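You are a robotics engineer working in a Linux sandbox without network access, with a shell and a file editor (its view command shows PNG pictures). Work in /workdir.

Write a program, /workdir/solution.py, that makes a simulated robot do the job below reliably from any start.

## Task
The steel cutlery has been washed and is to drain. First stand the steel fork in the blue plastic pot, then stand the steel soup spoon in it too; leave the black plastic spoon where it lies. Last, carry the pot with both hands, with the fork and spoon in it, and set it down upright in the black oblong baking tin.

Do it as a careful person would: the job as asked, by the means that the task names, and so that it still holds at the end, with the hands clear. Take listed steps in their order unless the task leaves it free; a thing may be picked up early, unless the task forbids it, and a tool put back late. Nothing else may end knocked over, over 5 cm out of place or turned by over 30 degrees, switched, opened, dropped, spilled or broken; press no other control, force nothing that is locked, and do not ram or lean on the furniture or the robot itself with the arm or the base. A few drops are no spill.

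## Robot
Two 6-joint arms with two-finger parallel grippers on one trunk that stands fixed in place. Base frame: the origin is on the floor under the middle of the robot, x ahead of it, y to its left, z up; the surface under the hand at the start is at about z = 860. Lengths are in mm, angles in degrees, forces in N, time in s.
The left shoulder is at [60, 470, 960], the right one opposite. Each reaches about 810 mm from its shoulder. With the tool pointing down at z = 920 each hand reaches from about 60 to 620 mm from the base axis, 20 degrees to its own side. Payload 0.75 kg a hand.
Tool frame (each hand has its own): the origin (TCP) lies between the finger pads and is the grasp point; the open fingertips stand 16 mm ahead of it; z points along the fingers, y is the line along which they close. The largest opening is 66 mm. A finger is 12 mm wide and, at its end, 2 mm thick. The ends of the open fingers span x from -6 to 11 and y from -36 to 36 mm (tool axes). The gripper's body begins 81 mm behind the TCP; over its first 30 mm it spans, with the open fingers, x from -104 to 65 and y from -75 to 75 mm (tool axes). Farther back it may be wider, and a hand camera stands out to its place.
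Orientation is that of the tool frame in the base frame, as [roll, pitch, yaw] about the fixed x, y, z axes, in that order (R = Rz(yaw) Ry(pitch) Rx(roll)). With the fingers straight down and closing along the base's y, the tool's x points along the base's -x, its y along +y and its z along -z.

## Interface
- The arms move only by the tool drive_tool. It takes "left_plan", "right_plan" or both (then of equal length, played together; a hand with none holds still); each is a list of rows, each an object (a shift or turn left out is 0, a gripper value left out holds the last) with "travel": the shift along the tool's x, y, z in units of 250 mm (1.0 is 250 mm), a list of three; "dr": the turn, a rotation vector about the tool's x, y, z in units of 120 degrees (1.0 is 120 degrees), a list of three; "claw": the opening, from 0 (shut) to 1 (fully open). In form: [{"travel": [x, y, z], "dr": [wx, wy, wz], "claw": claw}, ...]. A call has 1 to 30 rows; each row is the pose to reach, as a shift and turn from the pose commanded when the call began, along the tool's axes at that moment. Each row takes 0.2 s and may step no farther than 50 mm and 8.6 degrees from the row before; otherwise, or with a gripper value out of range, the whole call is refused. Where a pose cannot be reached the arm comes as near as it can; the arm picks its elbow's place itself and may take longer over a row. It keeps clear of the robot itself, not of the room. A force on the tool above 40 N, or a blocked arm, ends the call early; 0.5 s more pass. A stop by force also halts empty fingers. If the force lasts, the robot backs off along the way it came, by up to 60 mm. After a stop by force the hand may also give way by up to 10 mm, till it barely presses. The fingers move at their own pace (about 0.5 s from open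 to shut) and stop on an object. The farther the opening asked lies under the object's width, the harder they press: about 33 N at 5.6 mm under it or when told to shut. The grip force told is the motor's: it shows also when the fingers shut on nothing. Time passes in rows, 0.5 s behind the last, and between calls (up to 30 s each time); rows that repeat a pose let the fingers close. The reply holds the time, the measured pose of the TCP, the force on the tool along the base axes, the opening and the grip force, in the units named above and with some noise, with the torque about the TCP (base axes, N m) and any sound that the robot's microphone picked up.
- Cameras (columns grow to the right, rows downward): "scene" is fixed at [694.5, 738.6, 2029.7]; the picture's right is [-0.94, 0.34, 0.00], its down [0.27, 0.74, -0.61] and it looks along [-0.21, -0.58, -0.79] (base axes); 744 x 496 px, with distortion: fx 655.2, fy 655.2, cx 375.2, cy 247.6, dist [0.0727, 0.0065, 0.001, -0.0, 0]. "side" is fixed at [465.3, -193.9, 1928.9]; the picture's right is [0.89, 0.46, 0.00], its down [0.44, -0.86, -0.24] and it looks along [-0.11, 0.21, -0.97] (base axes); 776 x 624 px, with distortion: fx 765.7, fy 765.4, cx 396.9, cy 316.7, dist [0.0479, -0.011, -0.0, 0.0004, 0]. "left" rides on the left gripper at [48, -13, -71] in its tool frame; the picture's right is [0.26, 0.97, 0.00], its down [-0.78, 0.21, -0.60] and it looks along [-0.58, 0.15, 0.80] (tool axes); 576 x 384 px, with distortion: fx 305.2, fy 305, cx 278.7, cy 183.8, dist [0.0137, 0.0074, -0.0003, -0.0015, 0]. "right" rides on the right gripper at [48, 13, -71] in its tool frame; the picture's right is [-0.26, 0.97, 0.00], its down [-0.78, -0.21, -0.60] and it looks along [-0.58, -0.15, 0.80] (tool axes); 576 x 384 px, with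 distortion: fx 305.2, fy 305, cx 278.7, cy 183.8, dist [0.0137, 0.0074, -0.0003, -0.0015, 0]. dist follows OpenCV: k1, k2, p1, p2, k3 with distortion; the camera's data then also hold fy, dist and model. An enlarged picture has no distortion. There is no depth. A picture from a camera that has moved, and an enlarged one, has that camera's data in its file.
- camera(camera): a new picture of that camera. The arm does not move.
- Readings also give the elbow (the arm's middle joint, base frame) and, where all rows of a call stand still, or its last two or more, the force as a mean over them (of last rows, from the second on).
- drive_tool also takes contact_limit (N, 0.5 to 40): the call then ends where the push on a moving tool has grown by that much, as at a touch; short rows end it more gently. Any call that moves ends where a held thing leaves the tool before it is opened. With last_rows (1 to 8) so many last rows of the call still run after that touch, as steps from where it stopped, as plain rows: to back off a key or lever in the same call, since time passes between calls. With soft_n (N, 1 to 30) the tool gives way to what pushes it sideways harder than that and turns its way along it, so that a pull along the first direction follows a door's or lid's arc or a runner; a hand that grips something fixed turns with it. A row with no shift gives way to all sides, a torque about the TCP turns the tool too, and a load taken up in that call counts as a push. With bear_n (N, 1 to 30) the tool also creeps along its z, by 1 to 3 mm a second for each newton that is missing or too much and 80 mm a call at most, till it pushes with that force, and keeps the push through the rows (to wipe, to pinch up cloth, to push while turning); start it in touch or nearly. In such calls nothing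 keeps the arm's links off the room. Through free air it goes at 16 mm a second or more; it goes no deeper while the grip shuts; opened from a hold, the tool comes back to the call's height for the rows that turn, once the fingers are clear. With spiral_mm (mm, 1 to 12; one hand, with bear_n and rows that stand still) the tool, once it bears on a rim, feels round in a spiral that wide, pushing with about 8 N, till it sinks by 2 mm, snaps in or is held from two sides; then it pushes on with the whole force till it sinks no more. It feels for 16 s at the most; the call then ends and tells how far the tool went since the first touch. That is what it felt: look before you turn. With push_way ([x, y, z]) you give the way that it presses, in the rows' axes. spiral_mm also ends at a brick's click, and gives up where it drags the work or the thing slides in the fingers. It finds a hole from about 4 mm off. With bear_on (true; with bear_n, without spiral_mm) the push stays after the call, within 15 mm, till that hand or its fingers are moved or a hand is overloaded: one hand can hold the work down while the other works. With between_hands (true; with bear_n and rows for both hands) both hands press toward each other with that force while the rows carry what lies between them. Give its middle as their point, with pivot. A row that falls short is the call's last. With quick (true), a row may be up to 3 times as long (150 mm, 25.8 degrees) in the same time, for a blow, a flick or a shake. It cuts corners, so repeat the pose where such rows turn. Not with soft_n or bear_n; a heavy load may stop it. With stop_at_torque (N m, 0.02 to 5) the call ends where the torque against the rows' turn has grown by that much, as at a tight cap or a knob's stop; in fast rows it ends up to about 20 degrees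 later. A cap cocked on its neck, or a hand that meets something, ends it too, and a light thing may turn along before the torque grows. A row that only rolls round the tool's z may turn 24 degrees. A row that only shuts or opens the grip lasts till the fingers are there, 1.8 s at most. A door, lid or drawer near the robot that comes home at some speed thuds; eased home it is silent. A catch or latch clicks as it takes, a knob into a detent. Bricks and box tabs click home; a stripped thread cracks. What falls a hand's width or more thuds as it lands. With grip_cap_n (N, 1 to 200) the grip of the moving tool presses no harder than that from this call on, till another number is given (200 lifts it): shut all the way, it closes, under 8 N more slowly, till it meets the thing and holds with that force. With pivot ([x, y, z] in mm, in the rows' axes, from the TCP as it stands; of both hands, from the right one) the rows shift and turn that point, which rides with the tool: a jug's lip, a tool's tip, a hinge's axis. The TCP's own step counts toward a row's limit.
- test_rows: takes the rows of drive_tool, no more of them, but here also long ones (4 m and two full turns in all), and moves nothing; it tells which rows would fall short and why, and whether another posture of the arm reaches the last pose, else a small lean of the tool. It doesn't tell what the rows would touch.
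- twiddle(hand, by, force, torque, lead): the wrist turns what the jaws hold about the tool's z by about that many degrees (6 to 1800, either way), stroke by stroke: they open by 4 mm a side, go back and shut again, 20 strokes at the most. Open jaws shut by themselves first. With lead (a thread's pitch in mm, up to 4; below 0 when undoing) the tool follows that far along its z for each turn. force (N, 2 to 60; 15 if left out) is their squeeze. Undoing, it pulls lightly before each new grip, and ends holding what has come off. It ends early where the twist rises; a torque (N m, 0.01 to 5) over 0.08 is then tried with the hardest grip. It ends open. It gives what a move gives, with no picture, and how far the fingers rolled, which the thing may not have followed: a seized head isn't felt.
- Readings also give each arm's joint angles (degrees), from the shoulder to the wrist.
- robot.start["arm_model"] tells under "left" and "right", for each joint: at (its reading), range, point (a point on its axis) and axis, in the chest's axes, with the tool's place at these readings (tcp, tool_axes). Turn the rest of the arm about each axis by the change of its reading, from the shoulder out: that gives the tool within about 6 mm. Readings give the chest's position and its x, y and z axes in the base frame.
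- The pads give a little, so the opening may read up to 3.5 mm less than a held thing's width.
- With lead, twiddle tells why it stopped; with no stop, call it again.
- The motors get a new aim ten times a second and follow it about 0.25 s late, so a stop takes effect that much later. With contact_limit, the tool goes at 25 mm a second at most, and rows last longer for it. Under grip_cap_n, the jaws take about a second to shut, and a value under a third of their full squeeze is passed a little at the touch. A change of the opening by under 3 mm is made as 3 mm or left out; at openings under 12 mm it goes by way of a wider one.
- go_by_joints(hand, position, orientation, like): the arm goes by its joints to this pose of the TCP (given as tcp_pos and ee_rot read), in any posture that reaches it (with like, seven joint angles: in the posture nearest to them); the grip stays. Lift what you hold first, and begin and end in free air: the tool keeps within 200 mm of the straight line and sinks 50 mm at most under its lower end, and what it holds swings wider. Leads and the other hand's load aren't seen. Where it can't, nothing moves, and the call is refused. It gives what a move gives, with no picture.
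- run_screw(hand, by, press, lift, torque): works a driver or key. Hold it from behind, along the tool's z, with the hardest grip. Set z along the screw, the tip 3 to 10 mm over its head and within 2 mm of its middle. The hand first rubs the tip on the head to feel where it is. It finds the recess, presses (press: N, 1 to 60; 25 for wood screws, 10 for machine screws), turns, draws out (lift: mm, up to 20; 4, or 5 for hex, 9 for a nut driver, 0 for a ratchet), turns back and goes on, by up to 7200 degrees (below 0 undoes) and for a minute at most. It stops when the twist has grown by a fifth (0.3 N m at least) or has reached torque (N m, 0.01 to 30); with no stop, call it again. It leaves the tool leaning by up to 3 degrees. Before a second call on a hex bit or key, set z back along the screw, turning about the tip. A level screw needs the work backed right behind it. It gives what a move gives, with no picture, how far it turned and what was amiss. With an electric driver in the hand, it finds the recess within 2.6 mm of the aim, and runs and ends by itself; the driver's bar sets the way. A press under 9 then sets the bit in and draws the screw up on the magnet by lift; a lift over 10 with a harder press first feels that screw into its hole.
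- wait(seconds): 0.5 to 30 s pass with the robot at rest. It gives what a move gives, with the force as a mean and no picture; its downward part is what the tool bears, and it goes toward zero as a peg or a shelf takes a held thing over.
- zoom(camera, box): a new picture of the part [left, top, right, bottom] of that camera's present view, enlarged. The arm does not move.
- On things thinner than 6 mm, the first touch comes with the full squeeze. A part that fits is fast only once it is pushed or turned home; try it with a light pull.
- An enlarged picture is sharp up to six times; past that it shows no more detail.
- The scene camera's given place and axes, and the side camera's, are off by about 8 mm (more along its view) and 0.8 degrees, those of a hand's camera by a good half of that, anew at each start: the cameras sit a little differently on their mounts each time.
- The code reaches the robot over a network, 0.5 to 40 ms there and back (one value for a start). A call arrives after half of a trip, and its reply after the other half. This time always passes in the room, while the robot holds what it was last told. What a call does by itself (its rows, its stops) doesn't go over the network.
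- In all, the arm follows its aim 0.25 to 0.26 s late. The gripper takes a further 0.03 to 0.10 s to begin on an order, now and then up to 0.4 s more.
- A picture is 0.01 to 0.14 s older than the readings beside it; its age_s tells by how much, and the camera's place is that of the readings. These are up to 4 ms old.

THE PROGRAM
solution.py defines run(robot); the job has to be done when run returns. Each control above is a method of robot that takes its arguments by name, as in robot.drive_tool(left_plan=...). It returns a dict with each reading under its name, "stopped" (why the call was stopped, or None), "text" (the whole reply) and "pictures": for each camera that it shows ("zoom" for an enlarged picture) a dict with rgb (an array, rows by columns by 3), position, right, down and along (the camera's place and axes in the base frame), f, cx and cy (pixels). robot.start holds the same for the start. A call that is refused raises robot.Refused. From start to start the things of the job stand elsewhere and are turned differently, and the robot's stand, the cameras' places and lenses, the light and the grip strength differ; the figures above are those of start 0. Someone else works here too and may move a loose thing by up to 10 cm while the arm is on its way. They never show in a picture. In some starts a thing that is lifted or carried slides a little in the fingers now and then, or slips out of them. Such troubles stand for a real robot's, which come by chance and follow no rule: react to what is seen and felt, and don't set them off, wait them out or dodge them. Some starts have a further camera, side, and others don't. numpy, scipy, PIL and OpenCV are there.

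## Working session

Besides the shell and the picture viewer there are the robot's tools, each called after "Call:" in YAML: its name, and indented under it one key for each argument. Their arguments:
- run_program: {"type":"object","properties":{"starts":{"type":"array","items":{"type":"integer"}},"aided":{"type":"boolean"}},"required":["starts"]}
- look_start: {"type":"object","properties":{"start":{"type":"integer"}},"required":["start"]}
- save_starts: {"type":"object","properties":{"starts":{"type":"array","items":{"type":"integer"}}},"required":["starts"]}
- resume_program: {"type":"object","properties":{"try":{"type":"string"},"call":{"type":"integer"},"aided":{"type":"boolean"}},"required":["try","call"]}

Start 0 reads:
time: 0.0
left_tcp_pos: [255.8, 136.7, 1162.3]
left_ee_rot: [179.6, -0.2, 179.8]
left_contact_force: [0.6, -0.4, -0.2]
left_wrist_torque: [0.08, 0.01, -0.01]
left_finger_gap: 66.0
left_gripper_force: 0.1
left_joint angles: [59.6, 10.3, 0.0, 56.7, 0.0, 113.6, 59.4]
left_elbow: [116.9, 373.0, 1245.1]
right_tcp_pos: [278.8, -80.3, 1160.8]
right_ee_rot: [-179.5, -0.3, -179.9]
right_contact_force: [0.4, 0.1, 0.8]
right_wrist_torque: [0.0, 0.01, -0.03]
right_finger_gap: 66.0
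right_gripper_force: 0.1
right_joint angles: [60.7, 30.5, 0.0, 24.5, 0.1, 125.6, 60.6]
right_elbow: [159.9, -293.0, 1187.9]
chest position: [0.0, -0.2, 960.1]
chest axes: [[1.0, -0.0002, 0.0], [0.0002, 1.0, 0.0], [0.0, 0.0, 1.0]]
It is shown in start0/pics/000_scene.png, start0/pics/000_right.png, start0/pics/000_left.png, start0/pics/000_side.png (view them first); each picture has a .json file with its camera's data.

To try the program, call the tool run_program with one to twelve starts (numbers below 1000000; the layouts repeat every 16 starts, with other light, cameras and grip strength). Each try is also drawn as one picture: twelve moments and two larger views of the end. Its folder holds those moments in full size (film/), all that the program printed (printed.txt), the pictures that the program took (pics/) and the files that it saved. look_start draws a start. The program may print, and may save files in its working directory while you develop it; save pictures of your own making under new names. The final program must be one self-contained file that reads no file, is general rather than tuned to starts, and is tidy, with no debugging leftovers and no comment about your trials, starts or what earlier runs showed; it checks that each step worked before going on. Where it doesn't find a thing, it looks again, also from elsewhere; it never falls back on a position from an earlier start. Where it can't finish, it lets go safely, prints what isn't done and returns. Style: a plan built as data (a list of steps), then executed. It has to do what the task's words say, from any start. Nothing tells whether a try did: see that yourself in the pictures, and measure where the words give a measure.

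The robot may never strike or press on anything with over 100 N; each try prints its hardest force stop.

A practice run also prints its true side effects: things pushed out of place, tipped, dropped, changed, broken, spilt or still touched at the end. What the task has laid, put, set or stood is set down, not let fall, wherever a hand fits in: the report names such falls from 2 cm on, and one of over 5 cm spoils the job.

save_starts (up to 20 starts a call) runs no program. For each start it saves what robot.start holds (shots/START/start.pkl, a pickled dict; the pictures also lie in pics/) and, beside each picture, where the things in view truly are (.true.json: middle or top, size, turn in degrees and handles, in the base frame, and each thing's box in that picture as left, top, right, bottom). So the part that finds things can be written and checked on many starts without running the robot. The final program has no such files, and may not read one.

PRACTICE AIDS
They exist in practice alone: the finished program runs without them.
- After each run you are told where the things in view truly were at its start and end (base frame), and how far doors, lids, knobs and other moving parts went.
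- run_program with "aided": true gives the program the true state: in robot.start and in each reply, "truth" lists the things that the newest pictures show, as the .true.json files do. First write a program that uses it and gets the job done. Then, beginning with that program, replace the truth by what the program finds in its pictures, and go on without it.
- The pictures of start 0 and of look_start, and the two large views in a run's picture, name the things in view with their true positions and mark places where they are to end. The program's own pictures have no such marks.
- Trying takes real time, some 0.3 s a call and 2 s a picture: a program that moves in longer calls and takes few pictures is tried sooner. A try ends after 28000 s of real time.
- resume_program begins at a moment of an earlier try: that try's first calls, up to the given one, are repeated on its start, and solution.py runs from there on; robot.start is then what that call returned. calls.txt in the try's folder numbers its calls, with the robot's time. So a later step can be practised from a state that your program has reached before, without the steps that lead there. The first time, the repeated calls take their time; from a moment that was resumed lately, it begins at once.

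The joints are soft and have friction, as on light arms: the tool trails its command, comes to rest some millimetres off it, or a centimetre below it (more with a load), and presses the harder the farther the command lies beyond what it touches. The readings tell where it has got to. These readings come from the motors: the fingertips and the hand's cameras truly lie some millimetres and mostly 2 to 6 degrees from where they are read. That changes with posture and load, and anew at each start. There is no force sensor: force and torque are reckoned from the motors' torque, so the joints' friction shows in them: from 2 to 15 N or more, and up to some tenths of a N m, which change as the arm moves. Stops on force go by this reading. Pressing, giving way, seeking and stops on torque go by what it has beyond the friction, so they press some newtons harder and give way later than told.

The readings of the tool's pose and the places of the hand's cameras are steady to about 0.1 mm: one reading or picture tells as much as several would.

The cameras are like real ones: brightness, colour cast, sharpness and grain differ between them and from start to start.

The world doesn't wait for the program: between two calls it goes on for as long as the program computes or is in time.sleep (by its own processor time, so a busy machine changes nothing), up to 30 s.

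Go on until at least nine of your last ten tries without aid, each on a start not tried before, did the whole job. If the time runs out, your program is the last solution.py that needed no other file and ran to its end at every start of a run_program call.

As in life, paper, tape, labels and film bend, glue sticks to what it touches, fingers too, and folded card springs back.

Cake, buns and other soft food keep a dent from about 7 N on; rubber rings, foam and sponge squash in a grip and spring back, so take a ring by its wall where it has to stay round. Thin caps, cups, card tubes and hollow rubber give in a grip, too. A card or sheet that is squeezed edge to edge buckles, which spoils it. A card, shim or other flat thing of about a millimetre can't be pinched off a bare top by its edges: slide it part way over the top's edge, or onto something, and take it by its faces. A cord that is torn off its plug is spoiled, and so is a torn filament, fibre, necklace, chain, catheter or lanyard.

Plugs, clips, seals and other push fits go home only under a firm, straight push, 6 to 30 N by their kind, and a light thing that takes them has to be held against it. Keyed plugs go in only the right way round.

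```bash
cd /workdir; ls -laR . | head -50; cat start0/pics/*.json; nproc; python3 --version; pip list 2>/dev/null
```

```text
.:
total 16
drwxr-xr-x  4 agent agent 4096 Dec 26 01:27 .
drwxr-xr-x 22 root  root  4096 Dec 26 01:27 ..
drwxr-xr-x  2 agent agent 4096 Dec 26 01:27 pics
drwxr-xr-x  3 agent agent 4096 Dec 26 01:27 start0

./pics:
total 8
drwxr-xr-x 2 agent agent 4096 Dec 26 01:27 .
drwxr-xr-x 4 agent agent 4096 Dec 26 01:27 ..

./start0:
total 12
drwxr-xr-x 3 agent agent 4096 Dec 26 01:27 .
drwxr-xr-x 4 agent agent 4096 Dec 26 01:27 ..
drwxr-xr-x 2 agent agent 4096 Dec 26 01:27 pics

./start0/pics:
total 1664
drwxr-xr-x 2 agent agent   4096 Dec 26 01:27 .
drwxr-xr-x 3 agent agent   4096 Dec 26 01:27 ..
-rw-r--r-- 1 agent agent    275 Jan  1  1970 000_left.json
-rw-r--r-- 1 agent agent 329785 Jan  1  1970 000_left.png
-rw-r--r-- 1 agent agent    275 Jan  1  1970 000_right.json
-rw-r--r-- 1 agent agent 274519 Jan  1  1970 000_right.png
-rw-r--r-- 1 agent agent    268 Jan  1  1970 000_scene.json
-rw-r--r-- 1 agent agent 508243 Jan  1  1970 000_scene.png
-rw-r--r-- 1 agent agent    269 Jan  1  1970 000_side.json
-rw-r--r-- 1 agent agent 556502 Jan  1  1970 000_side.png
{"position": [208.6, 123.5, 1234.0], "right": [-0.2527, 0.9675, 0.0079], "down": [0.7792, 0.1987, 0.5944], "along": [0.5736, 0.1563, -0.8041], "f": 305.2, "cx": 278.7, "cy": 183.8, "fy": 305.0, "dist": [0.0137, 0.0074, -0.0003, -0.0015, 0], "model": "radial", "age_s": 0.052}{"position": [231.4, -66.9, 1232.5], "right": [0.2555, 0.9667, -0.01], "down": [0.7795, -0.1999, 0.5936], "along": [0.5719, -0.1594, -0.8047], "f": 305.2, "cx": 278.7, "cy": 183.8, "fy": 305.0, "dist": [0.0137, 0.0074, -0.0003, -0.0015, 0], "model": "radial", "age_s": 0.031}{"position": [694.5, 738.6, 2029.7], "right": [-0.9413, 0.3376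, 0.0], "down": [0.267, 0.7444, -0.612], "along": [-0.2066, -0.5761, -0.7908], "f": 655.2, "cx": 375.2, "cy": 247.6, "fy": 655.2, "dist": [0.0727, 0.0065, 0.001, -0.0, 0], "model": "radial", "age_s": 0.091}{"position": [465.3, -193.9, 1928.9], "right": [0.89, 0.4559, 0.0], "down": [0.4428, -0.8645, -0.2378], "along": [-0.1084, 0.2116, -0.9713], "f": 765.7, "cx": 396.9, "cy": 316.7, "fy": 765.4, "dist": [0.0479, -0.011, -0.0, 0.0004, 0], "model": "radial", "age_s": 0.113}2
Python 3.13.15
```

View /workdir/start0/pics/000_scene.png

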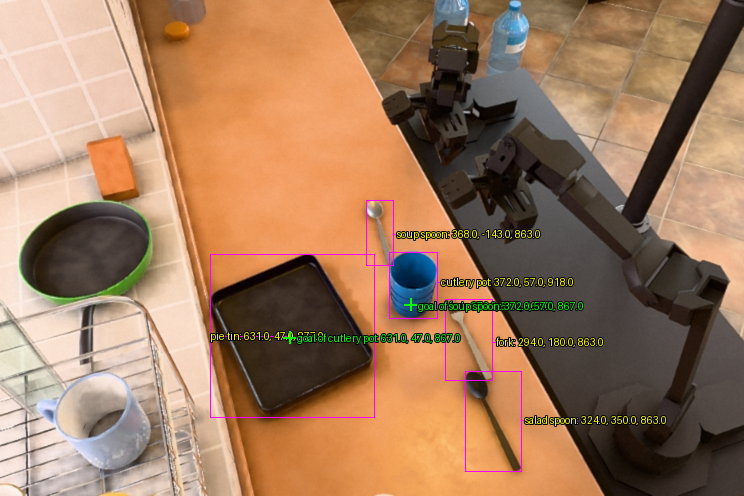

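View /workdir/start0/pics/000_side.png

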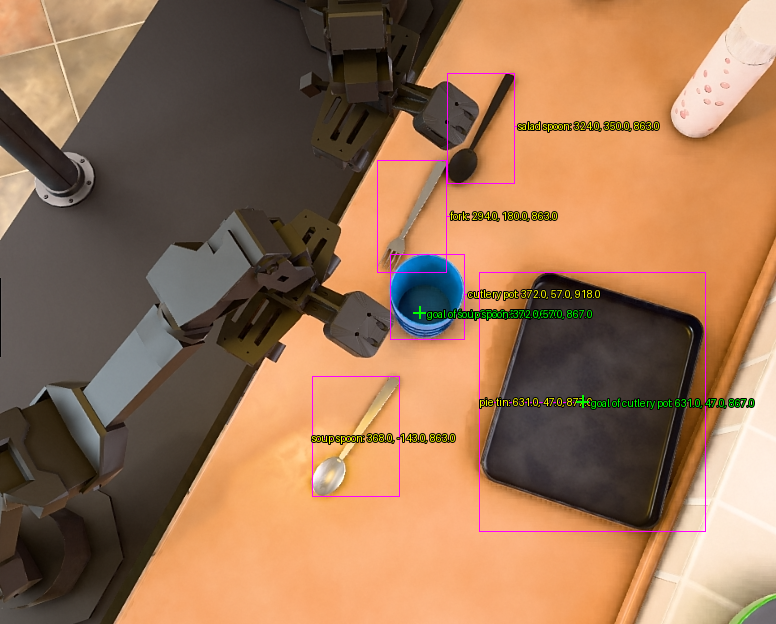

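View /workdir/start0/pics/000_left.png

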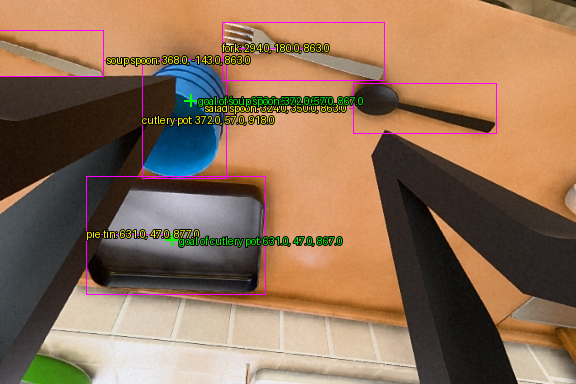

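View /workdir/start0/pics/000_right.png

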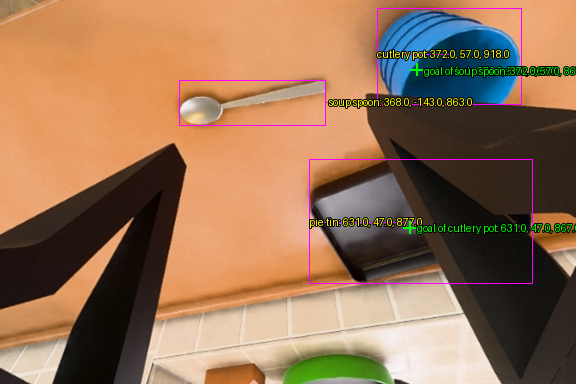

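Call:
save_starts:
  starts: [0,1,2,3,4,5,6,7,8,9,10,11,12,13,14,15]

```text
shots/0: start.pkl, pics/000_scene.true.json, pics/000_right.true.json, pics/000_left.true.json, pics/000_side.true.json
shots/1: start.pkl, pics/000_scene.true.json, pics/000_right.true.json, pics/000_left.true.json, pics/000_side.true.json
shots/2: start.pkl, pics/000_scene.true.json, pics/000_right.true.json, pics/000_left.true.json, pics/000_side.true.json
shots/3: start.pkl, pics/000_scene.true.json, pics/000_right.true.json, pics/000_left.true.json, pics/000_side.true.json
shots/4: start.pkl, pics/000_scene.true.json, pics/000_right.true.json, pics/000_left.true.json, pics/000_side.true.json
shots/5: start.pkl, pics/000_scene.true.json, pics/000_right.true.json, pics/000_left.true.json, pics/000_side.true.json
shots/6: start.pkl, pics/000_scene.true.json, pics/000_right.true.json, pics/000_left.true.json, pics/000_side.true.json
shots/7: start.pkl, pics/000_scene.true.json, pics/000_right.true.json, pics/000_left.true.json, pics/000_side.true.json
shots/8: start.pkl, pics/000_scene.true.json, pics/000_right.true.json, pics/000_left.true.json, pics/000_side.true.json
shots/9: start.pkl, pics/000_scene.true.json, pics/000_right.true.json, pics/000_left.true.json, pics/000_side.true.json
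shots/10: start.pkl, pics/000_scene.true.json, pics/000_right.true.json, pics/000_left.true.json, pics/000_side.true.json
shots/11: start.pkl, pics/000_scene.true.json, pics/000_right.true.json, pics/000_left.true.json, pics/000_side.true.json
shots/12: start.pkl, pics/000_scene.true.json, pics/000_right.true.json, pics/000_left.true.json, pics/000_side.true.json
shots/13: start.pkl, pics/000_scene.true.json, pics/000_right.true.json, pics/000_left.true.json, pics/000_side.true.json
shots/14: start.pkl, pics/000_scene.true.json, pics/000_right.true.json, pics/000_left.true.json, pics/000_side.true.json
shots/15: start.pkl, pics/000_scene.true.json, pics/000_right.true.json, pics/000_left.true.json, pics/000_side.true.json
```

```bash
cd /workdir; ls -R shots | head -40; python3 -c "
import numpy, scipy, cv2, PIL; print(numpy.__version__, scipy.__version__, cv2.__version__, PIL.__version__)"; python3 -c "import matplotlib" ; python3 -c "import mujoco"; free -g
```

```text
shots:
0
1
10
11
12
13
14
15
2
3
4
5
6
7
8
9

shots/0:
pics
start.pkl

shots/0/pics:
000_left.json
000_left.png
000_left.true.json
000_right.json
000_right.png
000_right.true.json
000_scene.json
000_scene.png
000_scene.true.json
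000_side.json
000_side.png
000_side.true.json

shots/1:
pics
start.pkl

2.3.5 1.16.1 4.12.0 12.3.0
               total        used        free      shared  buff/cache   available
Mem:               3           0           3           0           0           3
Swap:              0           0           0Traceback (most recent call last):
  File "<string>", line 1, in <module>
    import matplotlib
ModuleNotFoundError: No module named 'matplotlib'
```

```bash
cd /workdir; python3 -c "
import pickle, json
d=pickle.load(open('shots/0/start.pkl','rb'))
for k,v in d.items():
    if k=='pictures':
        for c,p in v.items(): print(c,{a:(b if a!='rgb' else b.shape) for a,b in p.items()})
    else: print(k,':',v)
print(open('shots/0/pics/000_scene.true.json').read())
"
python3 -c "
import pickle, json
for s in range(16):
    d=pickle.load(open(f'shots/{s}/start.pkl','rb'))
    print(s, list(d['pictures']), d['left_tcp_pos'], d['right_tcp_pos'], d['pictures']['scene']['position'], d['pictures']['side']['position'])
"
```

```text
stopped : None
text : time: 0.0
left_tcp_pos: [255.8, 136.7, 1162.3]
left_ee_rot: [179.6, -0.2, 179.8]
left_contact_force: [0.6, -0.4, -0.2]
left_wrist_torque: [0.08, 0.01, -0.01]
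left_finger_gap: 66.0
left_gripper_force: 0.1
left_joint angles: [59.6, 10.3, 0.0, 56.7, 0.0, 113.6, 59.4]
left_elbow: [116.9, 373.0, 1245.1]
right_tcp_pos: [278.8, -80.3, 1160.8]
right_ee_rot: [-179.5, -0.3, -179.9]
right_contact_force: [0.4, 0.1, 0.8]
right_wrist_torque: [0.0, 0.01, -0.03]
right_finger_gap: 66.0
right_gripper_force: 0.1
right_joint angles: [60.7, 30.5, 0.0, 24.5, 0.1, 125.6, 60.6]
right_elbow: [159.9, -293.0, 1187.9]
chest position: [0.0, -0.2, 960.1]
chest axes: [[1.0, -0.0002, 0.0], [0.0002, 1.0, 0.0], [0.0, 0.0, 1.0]]
time : 0.0
left_tcp_pos : [255.8, 136.7, 1162.3]
left_ee_rot : [179.6, -0.2, 179.8]
left_contact_force : [0.6, -0.4, -0.2]
left_wrist_torque : [0.08, 0.01, -0.01]
left_finger_gap : 66.0
left_gripper_force : 0.1
left_joint angles : [59.6, 10.3, 0.0, 56.7, 0.0, 113.6, 59.4]
left_elbow : [116.9, 373.0, 1245.1]
right_tcp_pos : [278.8, -80.3, 1160.8]
right_ee_rot : [-179.5, -0.3, -179.9]
right_contact_force : [0.4, 0.1, 0.8]
right_wrist_torque : [0.0, 0.01, -0.03]
right_finger_gap : 66.0
right_gripper_force : 0.1
right_joint angles : [60.7, 30.5, 0.0, 24.5, 0.1, 125.6, 60.6]
right_elbow : [159.9, -293.0, 1187.9]
chest position : [0.0, -0.2, 960.1]
chest axes : [[1.0, -0.0002, 0.0], [0.0002, 1.0, 0.0], [0.0, 0.0, 1.0]]
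scene {'position': array([ 694.5,  738.6, 2029.7]), 'right': array([-0.9413,  0.3376,  0.    ]), 'down': array([ 0.267 ,  0.7444, -0.612 ]), 'along': array([-0.2066, -0.5761, -0.7908]), 'f': 655.2, 'cx': 375.2, 'cy': 247.6, 'fy': 655.2, 'dist': array([ 0.0727,  0.0065,  0.001 , -0.    ,  0.    ]), 'model': 'radial', 'age_s': 0.091, 'rgb': (496, 744, 3)}
right {'position': array([ 231.4,  -66.9, 1232.5]), 'right': array([ 0.2555,  0.9667, -0.01  ]), 'down': array([ 0.7795, -0.1999,  0.5936]), 'along': array([ 0.5719, -0.1594, -0.8047]), 'f': 305.2, 'cx': 278.7, 'cy': 183.8, 'fy': 305.0, 'dist': array([ 0.0137,  0.0074, -0.0003, -0.0015,  0.    ]), 'model': 'radial', 'age_s': 0.031, 'rgb': (384, 576, 3)}
left {'position': array([ 208.6,  123.5, 1234. ]), 'right': array([-0.2527,  0.9675,  0.0079]), 'down': array([0.7792, 0.1987, 0.5944]), 'along': array([ 0.5736,  0.1563, -0.8041]), 'f': 305.2, 'cx': 278.7, 'cy': 183.8, 'fy': 305.0, 'dist': array([ 0.0137,  0.0074, -0.0003, -0.0015,  0.    ]), 'model': 'radial', 'age_s': 0.052, 'rgb': (384, 576, 3)}
side {'position': array([ 465.3, -193.9, 1928.9]), 'right': array([0.89  , 0.4559, 0.    ]), 'down': array([ 0.4428, -0.8645, -0.2378]), 'along': array([-0.1084,  0.2116, -0.9713]), 'f': 765.7, 'cx': 396.9, 'cy': 316.7, 'fy': 765.4, 'dist': array([ 0.0479, -0.011 , -0.    ,  0.0004,  0.    ]), 'model': 'radial', 'age_s': 0.113, 'rgb': (624, 776, 3)}
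arm_model : {'left': {'at': [59.58, 10.28, 0.0, 56.68, 0.02, 113.55, 59.39], 'range': [[-175.0, 175.0], [-104.0, 70.0], [0.0, 0.0], [2.0, 178.0], [-175.0, 175.0], [-105.0, 126.0], [-175.0, 175.0]], 'point': [[60.0, 470.0, -48.0], [60.0, 470.0, 0.0], [60.0, 470.0, 0.0], [116.8, 373.3, 284.6], [210.0, 214.6, 362.8], [256.6, 135.2, 402.0], [256.1, 136.0, 297.2]], 'axis': [[0.0, 0.0, -1.0], [0.8623, 0.5063, 0.0], [0.0, 0.0, 0.0], [0.8623, 0.5063, 0.0], [-0.4659, 0.7935, -0.3914], [0.8624, 0.5062, -0.0003], [0.0048, -0.0076, 1.0]], 'slides': [False, False, False, False, False, False, False], 'tcp': [255.7, 136.8, 202.2], 'tool_axes': [[-1.0, 0.0027, 0.004], [0.0027, 1.0, 0.0076], [-0.004, 0.0076, -1.0]]}, 'right': {'at': [60.67, 30.47, 0.0, 24.51, 0.08, 125.61, 60.6], 'range': [[-175.0, 175.0], [-104.0, 70.0], [0.0, 0.0], [2.0, 178.0], [-175.0, 175.0], [-105.0, 126.0], [-175.0, 175.0]], 'point': [[60.0, -470.0, -48.1], [60.0, -470.0, 0.0], [60.0, -470.0, 0.0], [159.6, -292.6, 228.4], [239.9, -149.8, 343.2], [280.0, -78.5, 400.6], [279.3, -79.3, 295.8]], 'axis': [[0.0, 0.0, 1.0], [-0.8718, 0.4898, 0.0], [0.0, 0.0, 0.0], [-0.8718, 0.4898, 0.0], [0.4011, 0.7139, 0.574], [-0.8722, 0.4891, 0.0012], [-0.006, -0.0082, -0.9999]], 'slides': [False, False, False, False, False, False, False], 'tcp': [278.8, -80.1, 200.8], 'tool_axes': [[-1.0, -0.0014, 0.0052], [-0.0014, 1.0, -0.0082], [-0.0052, -0.0082, -1.0]]}}
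{"time_s": 0.0, "things": [{"name": "fork", "centre": [294.0, 180.0, 863.0], "size": [190.0, 20.0, 8.0], "yaw": -90.0, "tilt": 1, "foot_top_z": [857.0, 868.0], "box": [445, 299, 492, 380]}, {"name": "cutlery pot", "centre": [372.0, 57.0, 918.0], "size": [96.0, 91.0, 115.0], "yaw": -92.0, "tilt": 0, "foot_top_z": [860.0, 975.0], "box": [389, 252, 437, 318]}, {"name": "soup spoon", "centre": [368.0, -143.0, 863.0], "size": [190.0, 30.0, 8.0], "yaw": -97.0, "tilt": 1, "foot_top_z": [857.0, 868.0], "box": [366, 200, 393, 265]}, {"name": "pie tin", "centre": [631.0, 47.0, 877.0], "size": [300.0, 240.0, 35.0], "yaw": 99.0, "tilt": 0, "foot_top_z": [860.0, 895.0], "box": [210, 254, 374, 417]}, {"name": "salad spoon", "centre": [324.0, 350.0, 863.0], "size": [200.0, 32.0, 8.0], "yaw": -90.0, "tilt": 1, "foot_top_z": [857.0, 868.0], "box": [465, 371, 521, 471]}]}
0 ['scene', 'right', 'left', 'side'] [255.8, 136.7, 1162.3] [278.8, -80.3, 1160.8] [ 694.5  738.6 2029.7] [ 465.3 -193.9 1928.9]
1 ['scene', 'right', 'left', 'side'] [299.3, 190.2, 1187.6] [300.6, -470.4, 1158.4] [ 294.1  878.8 1913.9] [ 309.1 -202.4 1986.6]
2 ['scene', 'right', 'left', 'side'] [255.9, 136.8, 1161.8] [300.7, -470.7, 1158.2] [ 819.8  351.  1730.8] [ 460.8 -268.7 1956.6]
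3 ['scene', 'right', 'left', 'side'] [275.2, 93.1, 1162.0] [304.0, -182.4, 1162.4] [ 885.6  310.  1779.8] [ 559.   276.  2288.5]
4 ['scene', 'right', 'left', 'side'] [276.0, 91.0, 1161.6] [307.1, -176.7, 1161.8] [ 721.9  356.8 1743.5] [  77.8  -78.2 1878.9]
5 ['scene', 'right', 'left', 'side'] [307.2, 178.1, 1162.0] [300.3, -470.5, 1158.3] [ 579.1  486.  1683.8] [ 571.7 -157.8 1928.3]
6 ['scene', 'right', 'left', 'side'] [304.2, 182.3, 1161.7] [273.8, -95.9, 1160.8] [ 976.2    7.5 1715.6] [ 361.2 -134.  2310.9]
7 ['scene', 'right', 'left', 'side'] [295.1, 196.5, 1161.9] [300.5, -470.3, 1158.5] [ 856.1 -346.7 1795.7] [ 232.6  154.9 1937.4]
8 ['scene', 'right', 'left', 'side'] [304.7, 181.2, 1162.1] [276.1, -90.1, 1161.5] [ 859.8  228.8 1737.5] [ 426.7 -195.4 1882.7]
9 ['scene', 'right', 'left', 'side'] [259.2, 131.6, 1162.2] [300.4, -469.8, 1157.9] [ 459.8  590.5 1629.1] [ 541.6 -126.2 1950.8]
10 ['scene', 'right', 'left', 'side'] [293.9, 198.7, 1162.2] [300.8, -470.0, 1158.1] [ 430.5  489.5 1740.7] [ 664.2 -240.7 1909.5]
11 ['scene', 'right', 'left', 'side'] [272.2, 226.7, 1162.9] [300.4, -470.1, 1158.4] [ 658.4  800.5 1946. ] [ 712.9   13.4 1939. ]
12 ['scene', 'right', 'left', 'side'] [296.9, 295.7, 1184.5] [300.4, -469.8, 1158.3] [ 875.2  747.9 1935. ] [ 724.6 -149.6 1929. ]
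13 ['scene', 'right', 'left', 'side'] [272.0, 101.9, 1161.2] [266.3, -115.9, 1161.8] [1089.5 -180.8 1524.8] [ 444.6 -136.3 1919.3]
14 ['scene', 'right', 'left', 'side'] [299.4, 191.2, 1162.5] [300.9, -470.2, 1158.1] [ 891.3  311.1 1667.5] [ 297.5 -213.2 1961. ]
15 ['scene', 'right', 'left', 'side'] [272.5, 99.7, 1161.0] [276.8, -88.5, 1160.9] [ 900.2  495.9 1635.3] [ 519.    36.2 1988. ]
```

```bash
cd /workdir; mkdir -p tmp; cat > tmp/mont.py <<'E'
import pickle, json, numpy as np, cv2
from PIL import Image
for s in range(16):
    t={}
    for c in ['scene','side','left','right']:
        for th in json.load(open(f'shots/{s}/pics/000_{c}.true.json'))['things']:
            t[th['name']]=th
    print(s)
    for n in sorted(t): print('   ',n,t[n]['centre'],t[n]['size'],t[n]['yaw'],t[n]['foot_top_z'], {k:v for k,v in t[n].items() if k not in('name','centre','size','yaw','foot_top_z','box','tilt')})
for cam in ['scene','side']:
  for g in range(4):
    ims=[]
    for s in range(g*4,g*4+4):
        d=pickle.load(open(f'shots/{s}/start.pkl','rb'))
        im=d['pictures'][cam]['rgb'].copy()
        can=np.zeros((630,800,3),np.uint8) if cam=='side' else np.zeros((500,800,3),np.uint8)
        h=min(im.shape[0],can.shape[0]);w=min(im.shape[1],800)
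        can[:h,:w]=im[:h,:w]
        cv2.putText(can,f'{s} {im.shape}',(10,30),0,1,(255,0,0),2)
        ims.append(can)
    Image.fromarray(np.vstack([np.hstack(ims[:2]),np.hstack(ims[2:])])).save(f'tmp/m_{cam}_{g}.png')
E
python3 tmp/mont.py
```

```text
0
    cutlery pot [372.0, 57.0, 918.0] [96.0, 91.0, 115.0] -92.0 [860.0, 975.0] {}
    fork [294.0, 180.0, 863.0] [190.0, 20.0, 8.0] -90.0 [857.0, 868.0] {}
    pie tin [631.0, 47.0, 877.0] [300.0, 240.0, 35.0] 99.0 [860.0, 895.0] {}
    salad spoon [324.0, 350.0, 863.0] [200.0, 32.0, 8.0] -90.0 [857.0, 868.0] {}
    soup spoon [368.0, -143.0, 863.0] [190.0, 30.0, 8.0] -97.0 [857.0, 868.0] {}
1
    cutlery pot [374.0, 100.0, 918.0] [96.0, 91.0, 115.0] -90.0 [860.0, 975.0] {}
    fork [273.0, 229.0, 863.0] [190.0, 20.0, 8.0] 102.0 [857.0, 868.0] {}
    pie tin [620.0, 81.0, 877.0] [300.0, 240.0, 35.0] 101.0 [860.0, 895.0] {}
    salad spoon [344.0, 400.0, 863.0] [200.0, 32.0, 8.0] -90.0 [857.0, 868.0] {}
    soup spoon [275.0, -124.0, 863.0] [190.0, 30.0, 8.0] -107.0 [857.0, 868.0] {}
2
    cutlery pot [376.0, 50.0, 918.0] [96.0, 91.0, 115.0] -90.0 [860.0, 975.0] {}
    fork [279.0, 187.0, 863.0] [190.0, 20.0, 8.0] -89.0 [857.0, 868.0] {}
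    pie tin [610.0, 13.0, 877.0] [300.0, 240.0, 35.0] 0.0 [860.0, 895.0] {}
    salad spoon [346.0, 350.0, 863.0] [200.0, 32.0, 8.0] -90.0 [857.0, 868.0] {}
    soup spoon [276.0, -53.0, 862.0] [190.0, 30.0, 8.0] 15.0 [856.0, 869.0] {}
3
    cutlery pot [302.0, -37.0, 918.0] [96.0, 91.0, 115.0] -100.0 [860.0, 975.0] {}
    fork [309.0, 127.0, 863.0] [190.0, 20.0, 8.0] 104.0 [857.0, 868.0] {}
    pie tin [646.0, -33.0, 877.0] [300.0, 240.0, 35.0] 78.0 [860.0, 895.0] {}
    salad spoon [380.0, 300.0, 863.0] [200.0, 32.0, 8.0] -90.0 [857.0, 868.0] {}
    soup spoon [366.0, -187.0, 863.0] [190.0, 30.0, 8.0] -35.0 [857.0, 868.0] {}
4
    cutlery pot [356.0, 0.0, 918.0] [96.0, 91.0, 115.0] -90.0 [860.0, 975.0] {}
    fork [304.0, 112.0, 863.0] [190.0, 20.0, 8.0] -4.0 [857.0, 868.0] {}
    pie tin [554.0, -65.0, 877.0] [300.0, 240.0, 35.0] -95.0 [860.0, 895.0] {}
    salad spoon [326.0, 300.0, 863.0] [200.0, 32.0, 8.0] -90.0 [857.0, 868.0] {}
    soup spoon [311.0, -199.0, 863.0] [190.0, 30.0, 8.0] -2.0 [857.0, 868.0] {}
5
    cutlery pot [265.0, 132.0, 918.0] [96.0, 91.0, 115.0] -4.0 [860.0, 975.0] {}
    fork [364.0, 225.0, 863.0] [190.0, 20.0, 8.0] -12.0 [857.0, 868.0] {}
    pie tin [571.0, 24.0, 877.0] [300.0, 240.0, 35.0] -86.0 [860.0, 895.0] {}
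    salad spoon [324.0, 400.0, 863.0] [200.0, 32.0, 8.0] -90.0 [857.0, 868.0] {}
    soup spoon [309.0, -162.0, 863.0] [190.0, 30.0, 8.0] 174.0 [857.0, 868.0] {}
6
    cutlery pot [387.0, 50.0, 918.0] [96.0, 91.0, 115.0] -90.0 [860.0, 975.0] {}
    drinking bottle cap [600.0, 510.0, 1077.0] [68.0, 68.0, 40.0] -90.0 [1057.0, 1097.0] {}
    fork [258.0, 180.0, 863.0] [190.0, 20.0, 8.0] 86.0 [857.0, 868.0] {}
    pie tin [575.0, -36.0, 877.0] [300.0, 240.0, 35.0] 88.0 [860.0, 895.0] {}
    salad spoon [357.0, 350.0, 863.0] [200.0, 32.0, 8.0] -90.0 [857.0, 868.0] {}
    soup spoon [361.0, -145.0, 863.0] [190.0, 30.0, 8.0] 75.0 [857.0, 868.0] {}
7
    cutlery pot [353.0, 50.0, 918.0] [96.0, 91.0, 115.0] -90.0 [860.0, 975.0] {}
    fork [281.0, 168.0, 863.0] [190.0, 20.0, 8.0] -171.0 [857.0, 868.0] {}
    pie tin [596.0, 170.0, 877.0] [300.0, 240.0, 35.0] -67.0 [860.0, 895.0] {}
    salad spoon [323.0, 350.0, 863.0] [200.0, 32.0, 8.0] -90.0 [857.0, 868.0] {}
    soup spoon [319.0, -172.0, 863.0] [190.0, 30.0, 8.0] -15.0 [857.0, 868.0] {}
8
    cutlery pot [388.0, 50.0, 918.0] [96.0, 91.0, 115.0] -90.0 [860.0, 975.0] {}
    drinking bottle cap [600.0, 510.0, 1077.0] [68.0, 68.0, 40.0] -90.0 [1057.0, 1097.0] {}
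    fork [279.0, 193.0, 863.0] [190.0, 20.0, 8.0] 173.0 [857.0, 868.0] {}
    pie tin [597.0, 175.0, 877.0] [300.0, 240.0, 35.0] -88.0 [860.0, 895.0] {}
    salad spoon [358.0, 350.0, 863.0] [200.0, 32.0, 8.0] -90.0 [857.0, 868.0] {}
    soup spoon [350.0, -149.0, 863.0] [190.0, 30.0, 8.0] 88.0 [857.0, 868.0] {}
9
    cutlery pot [387.0, 103.0, 918.0] [96.0, 91.0, 115.0] 108.0 [860.0, 975.0] {}
    fork [294.0, 180.0, 863.0] [190.0, 20.0, 8.0] -90.0 [857.0, 868.0] {}
    pie tin [594.0, 80.0, 877.0] [300.0, 240.0, 35.0] -90.0 [860.0, 895.0] {}
    salad spoon [324.0, 350.0, 863.0] [200.0, 32.0, 8.0] -90.0 [857.0, 868.0] {}
    soup spoon [369.0, -168.0, 863.0] [190.0, 30.0, 8.0] -95.0 [857.0, 868.0] {}
10
    cutlery pot [386.0, 129.0, 918.0] [96.0, 91.0, 115.0] -17.0 [860.0, 975.0] {}
    fork [303.0, 180.0, 863.0] [190.0, 20.0, 8.0] -90.0 [857.0, 868.0] {}
    pie tin [605.0, 119.0, 877.0] [300.0, 240.0, 35.0] -90.0 [860.0, 895.0] {}
    salad spoon [333.0, 350.0, 863.0] [200.0, 32.0, 8.0] -90.0 [857.0, 868.0] {}
    soup spoon [427.0, -106.0, 863.0] [190.0, 30.0, 8.0] 92.0 [857.0, 868.0] {}
11
    cutlery pot [275.0, 99.0, 918.0] [96.0, 91.0, 115.0] 23.0 [860.0, 975.0] {}
    fork [288.0, 234.0, 863.0] [190.0, 20.0, 8.0] -28.0 [857.0, 868.0] {}
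    pie tin [636.0, 95.0, 877.0] [300.0, 240.0, 35.0] -88.0 [860.0, 895.0] {}
    salad spoon [352.0, 400.0, 863.0] [200.0, 32.0, 8.0] -90.0 [857.0, 868.0] {}
    soup spoon [320.0, -155.0, 863.0] [190.0, 30.0, 8.0] 169.0 [857.0, 868.0] {}
12
    cutlery pot [381.0, 177.0, 918.0] [96.0, 91.0, 115.0] -123.0 [860.0, 975.0] {}
    fork [294.0, 230.0, 863.0] [190.0, 20.0, 8.0] -90.0 [857.0, 868.0] {}
    pie tin [632.0, 204.0, 877.0] [300.0, 240.0, 35.0] -82.0 [860.0, 895.0] {}
    salad spoon [324.0, 400.0, 863.0] [200.0, 32.0, 8.0] -90.0 [857.0, 868.0] {}
    soup spoon [271.0, -64.0, 863.0] [190.0, 30.0, 8.0] -112.0 [857.0, 868.0] {}
13
    cutlery pot [353.0, 50.0, 918.0] [96.0, 91.0, 115.0] -90.0 [860.0, 975.0] {}
    fork [290.0, 156.0, 863.0] [190.0, 20.0, 8.0] 10.0 [857.0, 868.0] {}
    pie tin [603.0, 39.0, 877.0] [300.0, 240.0, 35.0] 86.0 [860.0, 895.0] {}
    salad spoon [323.0, 350.0, 863.0] [200.0, 32.0, 8.0] -90.0 [857.0, 868.0] {}
    soup spoon [291.0, -184.0, 863.0] [190.0, 30.0, 8.0] -104.0 [857.0, 868.0] {}
14
    cutlery pot [366.0, 50.0, 918.0] [96.0, 91.0, 115.0] -90.0 [860.0, 975.0] {}
    drinking bottle cap [600.0, 510.0, 1077.0] [68.0, 68.0, 40.0] -90.0 [1057.0, 1097.0] {}
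    fork [263.0, 169.0, 863.0] [190.0, 20.0, 8.0] -154.0 [857.0, 868.0] {}
    pie tin [588.0, 65.0, 877.0] [300.0, 240.0, 35.0] 104.0 [860.0, 895.0] {}
    salad spoon [336.0, 350.0, 863.0] [200.0, 32.0, 8.0] -90.0 [857.0, 868.0] {}
    soup spoon [313.0, -117.0, 863.0] [190.0, 30.0, 8.0] 67.0 [857.0, 868.0] {}
15
    cutlery pot [386.0, -48.0, 918.0] [96.0, 91.0, 115.0] -153.0 [860.0, 975.0] {}
    fork [289.0, 191.0, 863.0] [190.0, 20.0, 8.0] -169.0 [857.0, 868.0] {}
    pie tin [611.0, -80.0, 877.0] [300.0, 240.0, 35.0] -95.0 [860.0, 895.0] {}
    salad spoon [347.0, 350.0, 863.0] [200.0, 32.0, 8.0] -90.0 [857.0, 868.0] {}
    soup spoon [244.0, 46.0, 863.0] [190.0, 30.0, 8.0] 77.0 [857.0, 868.0] {}
```

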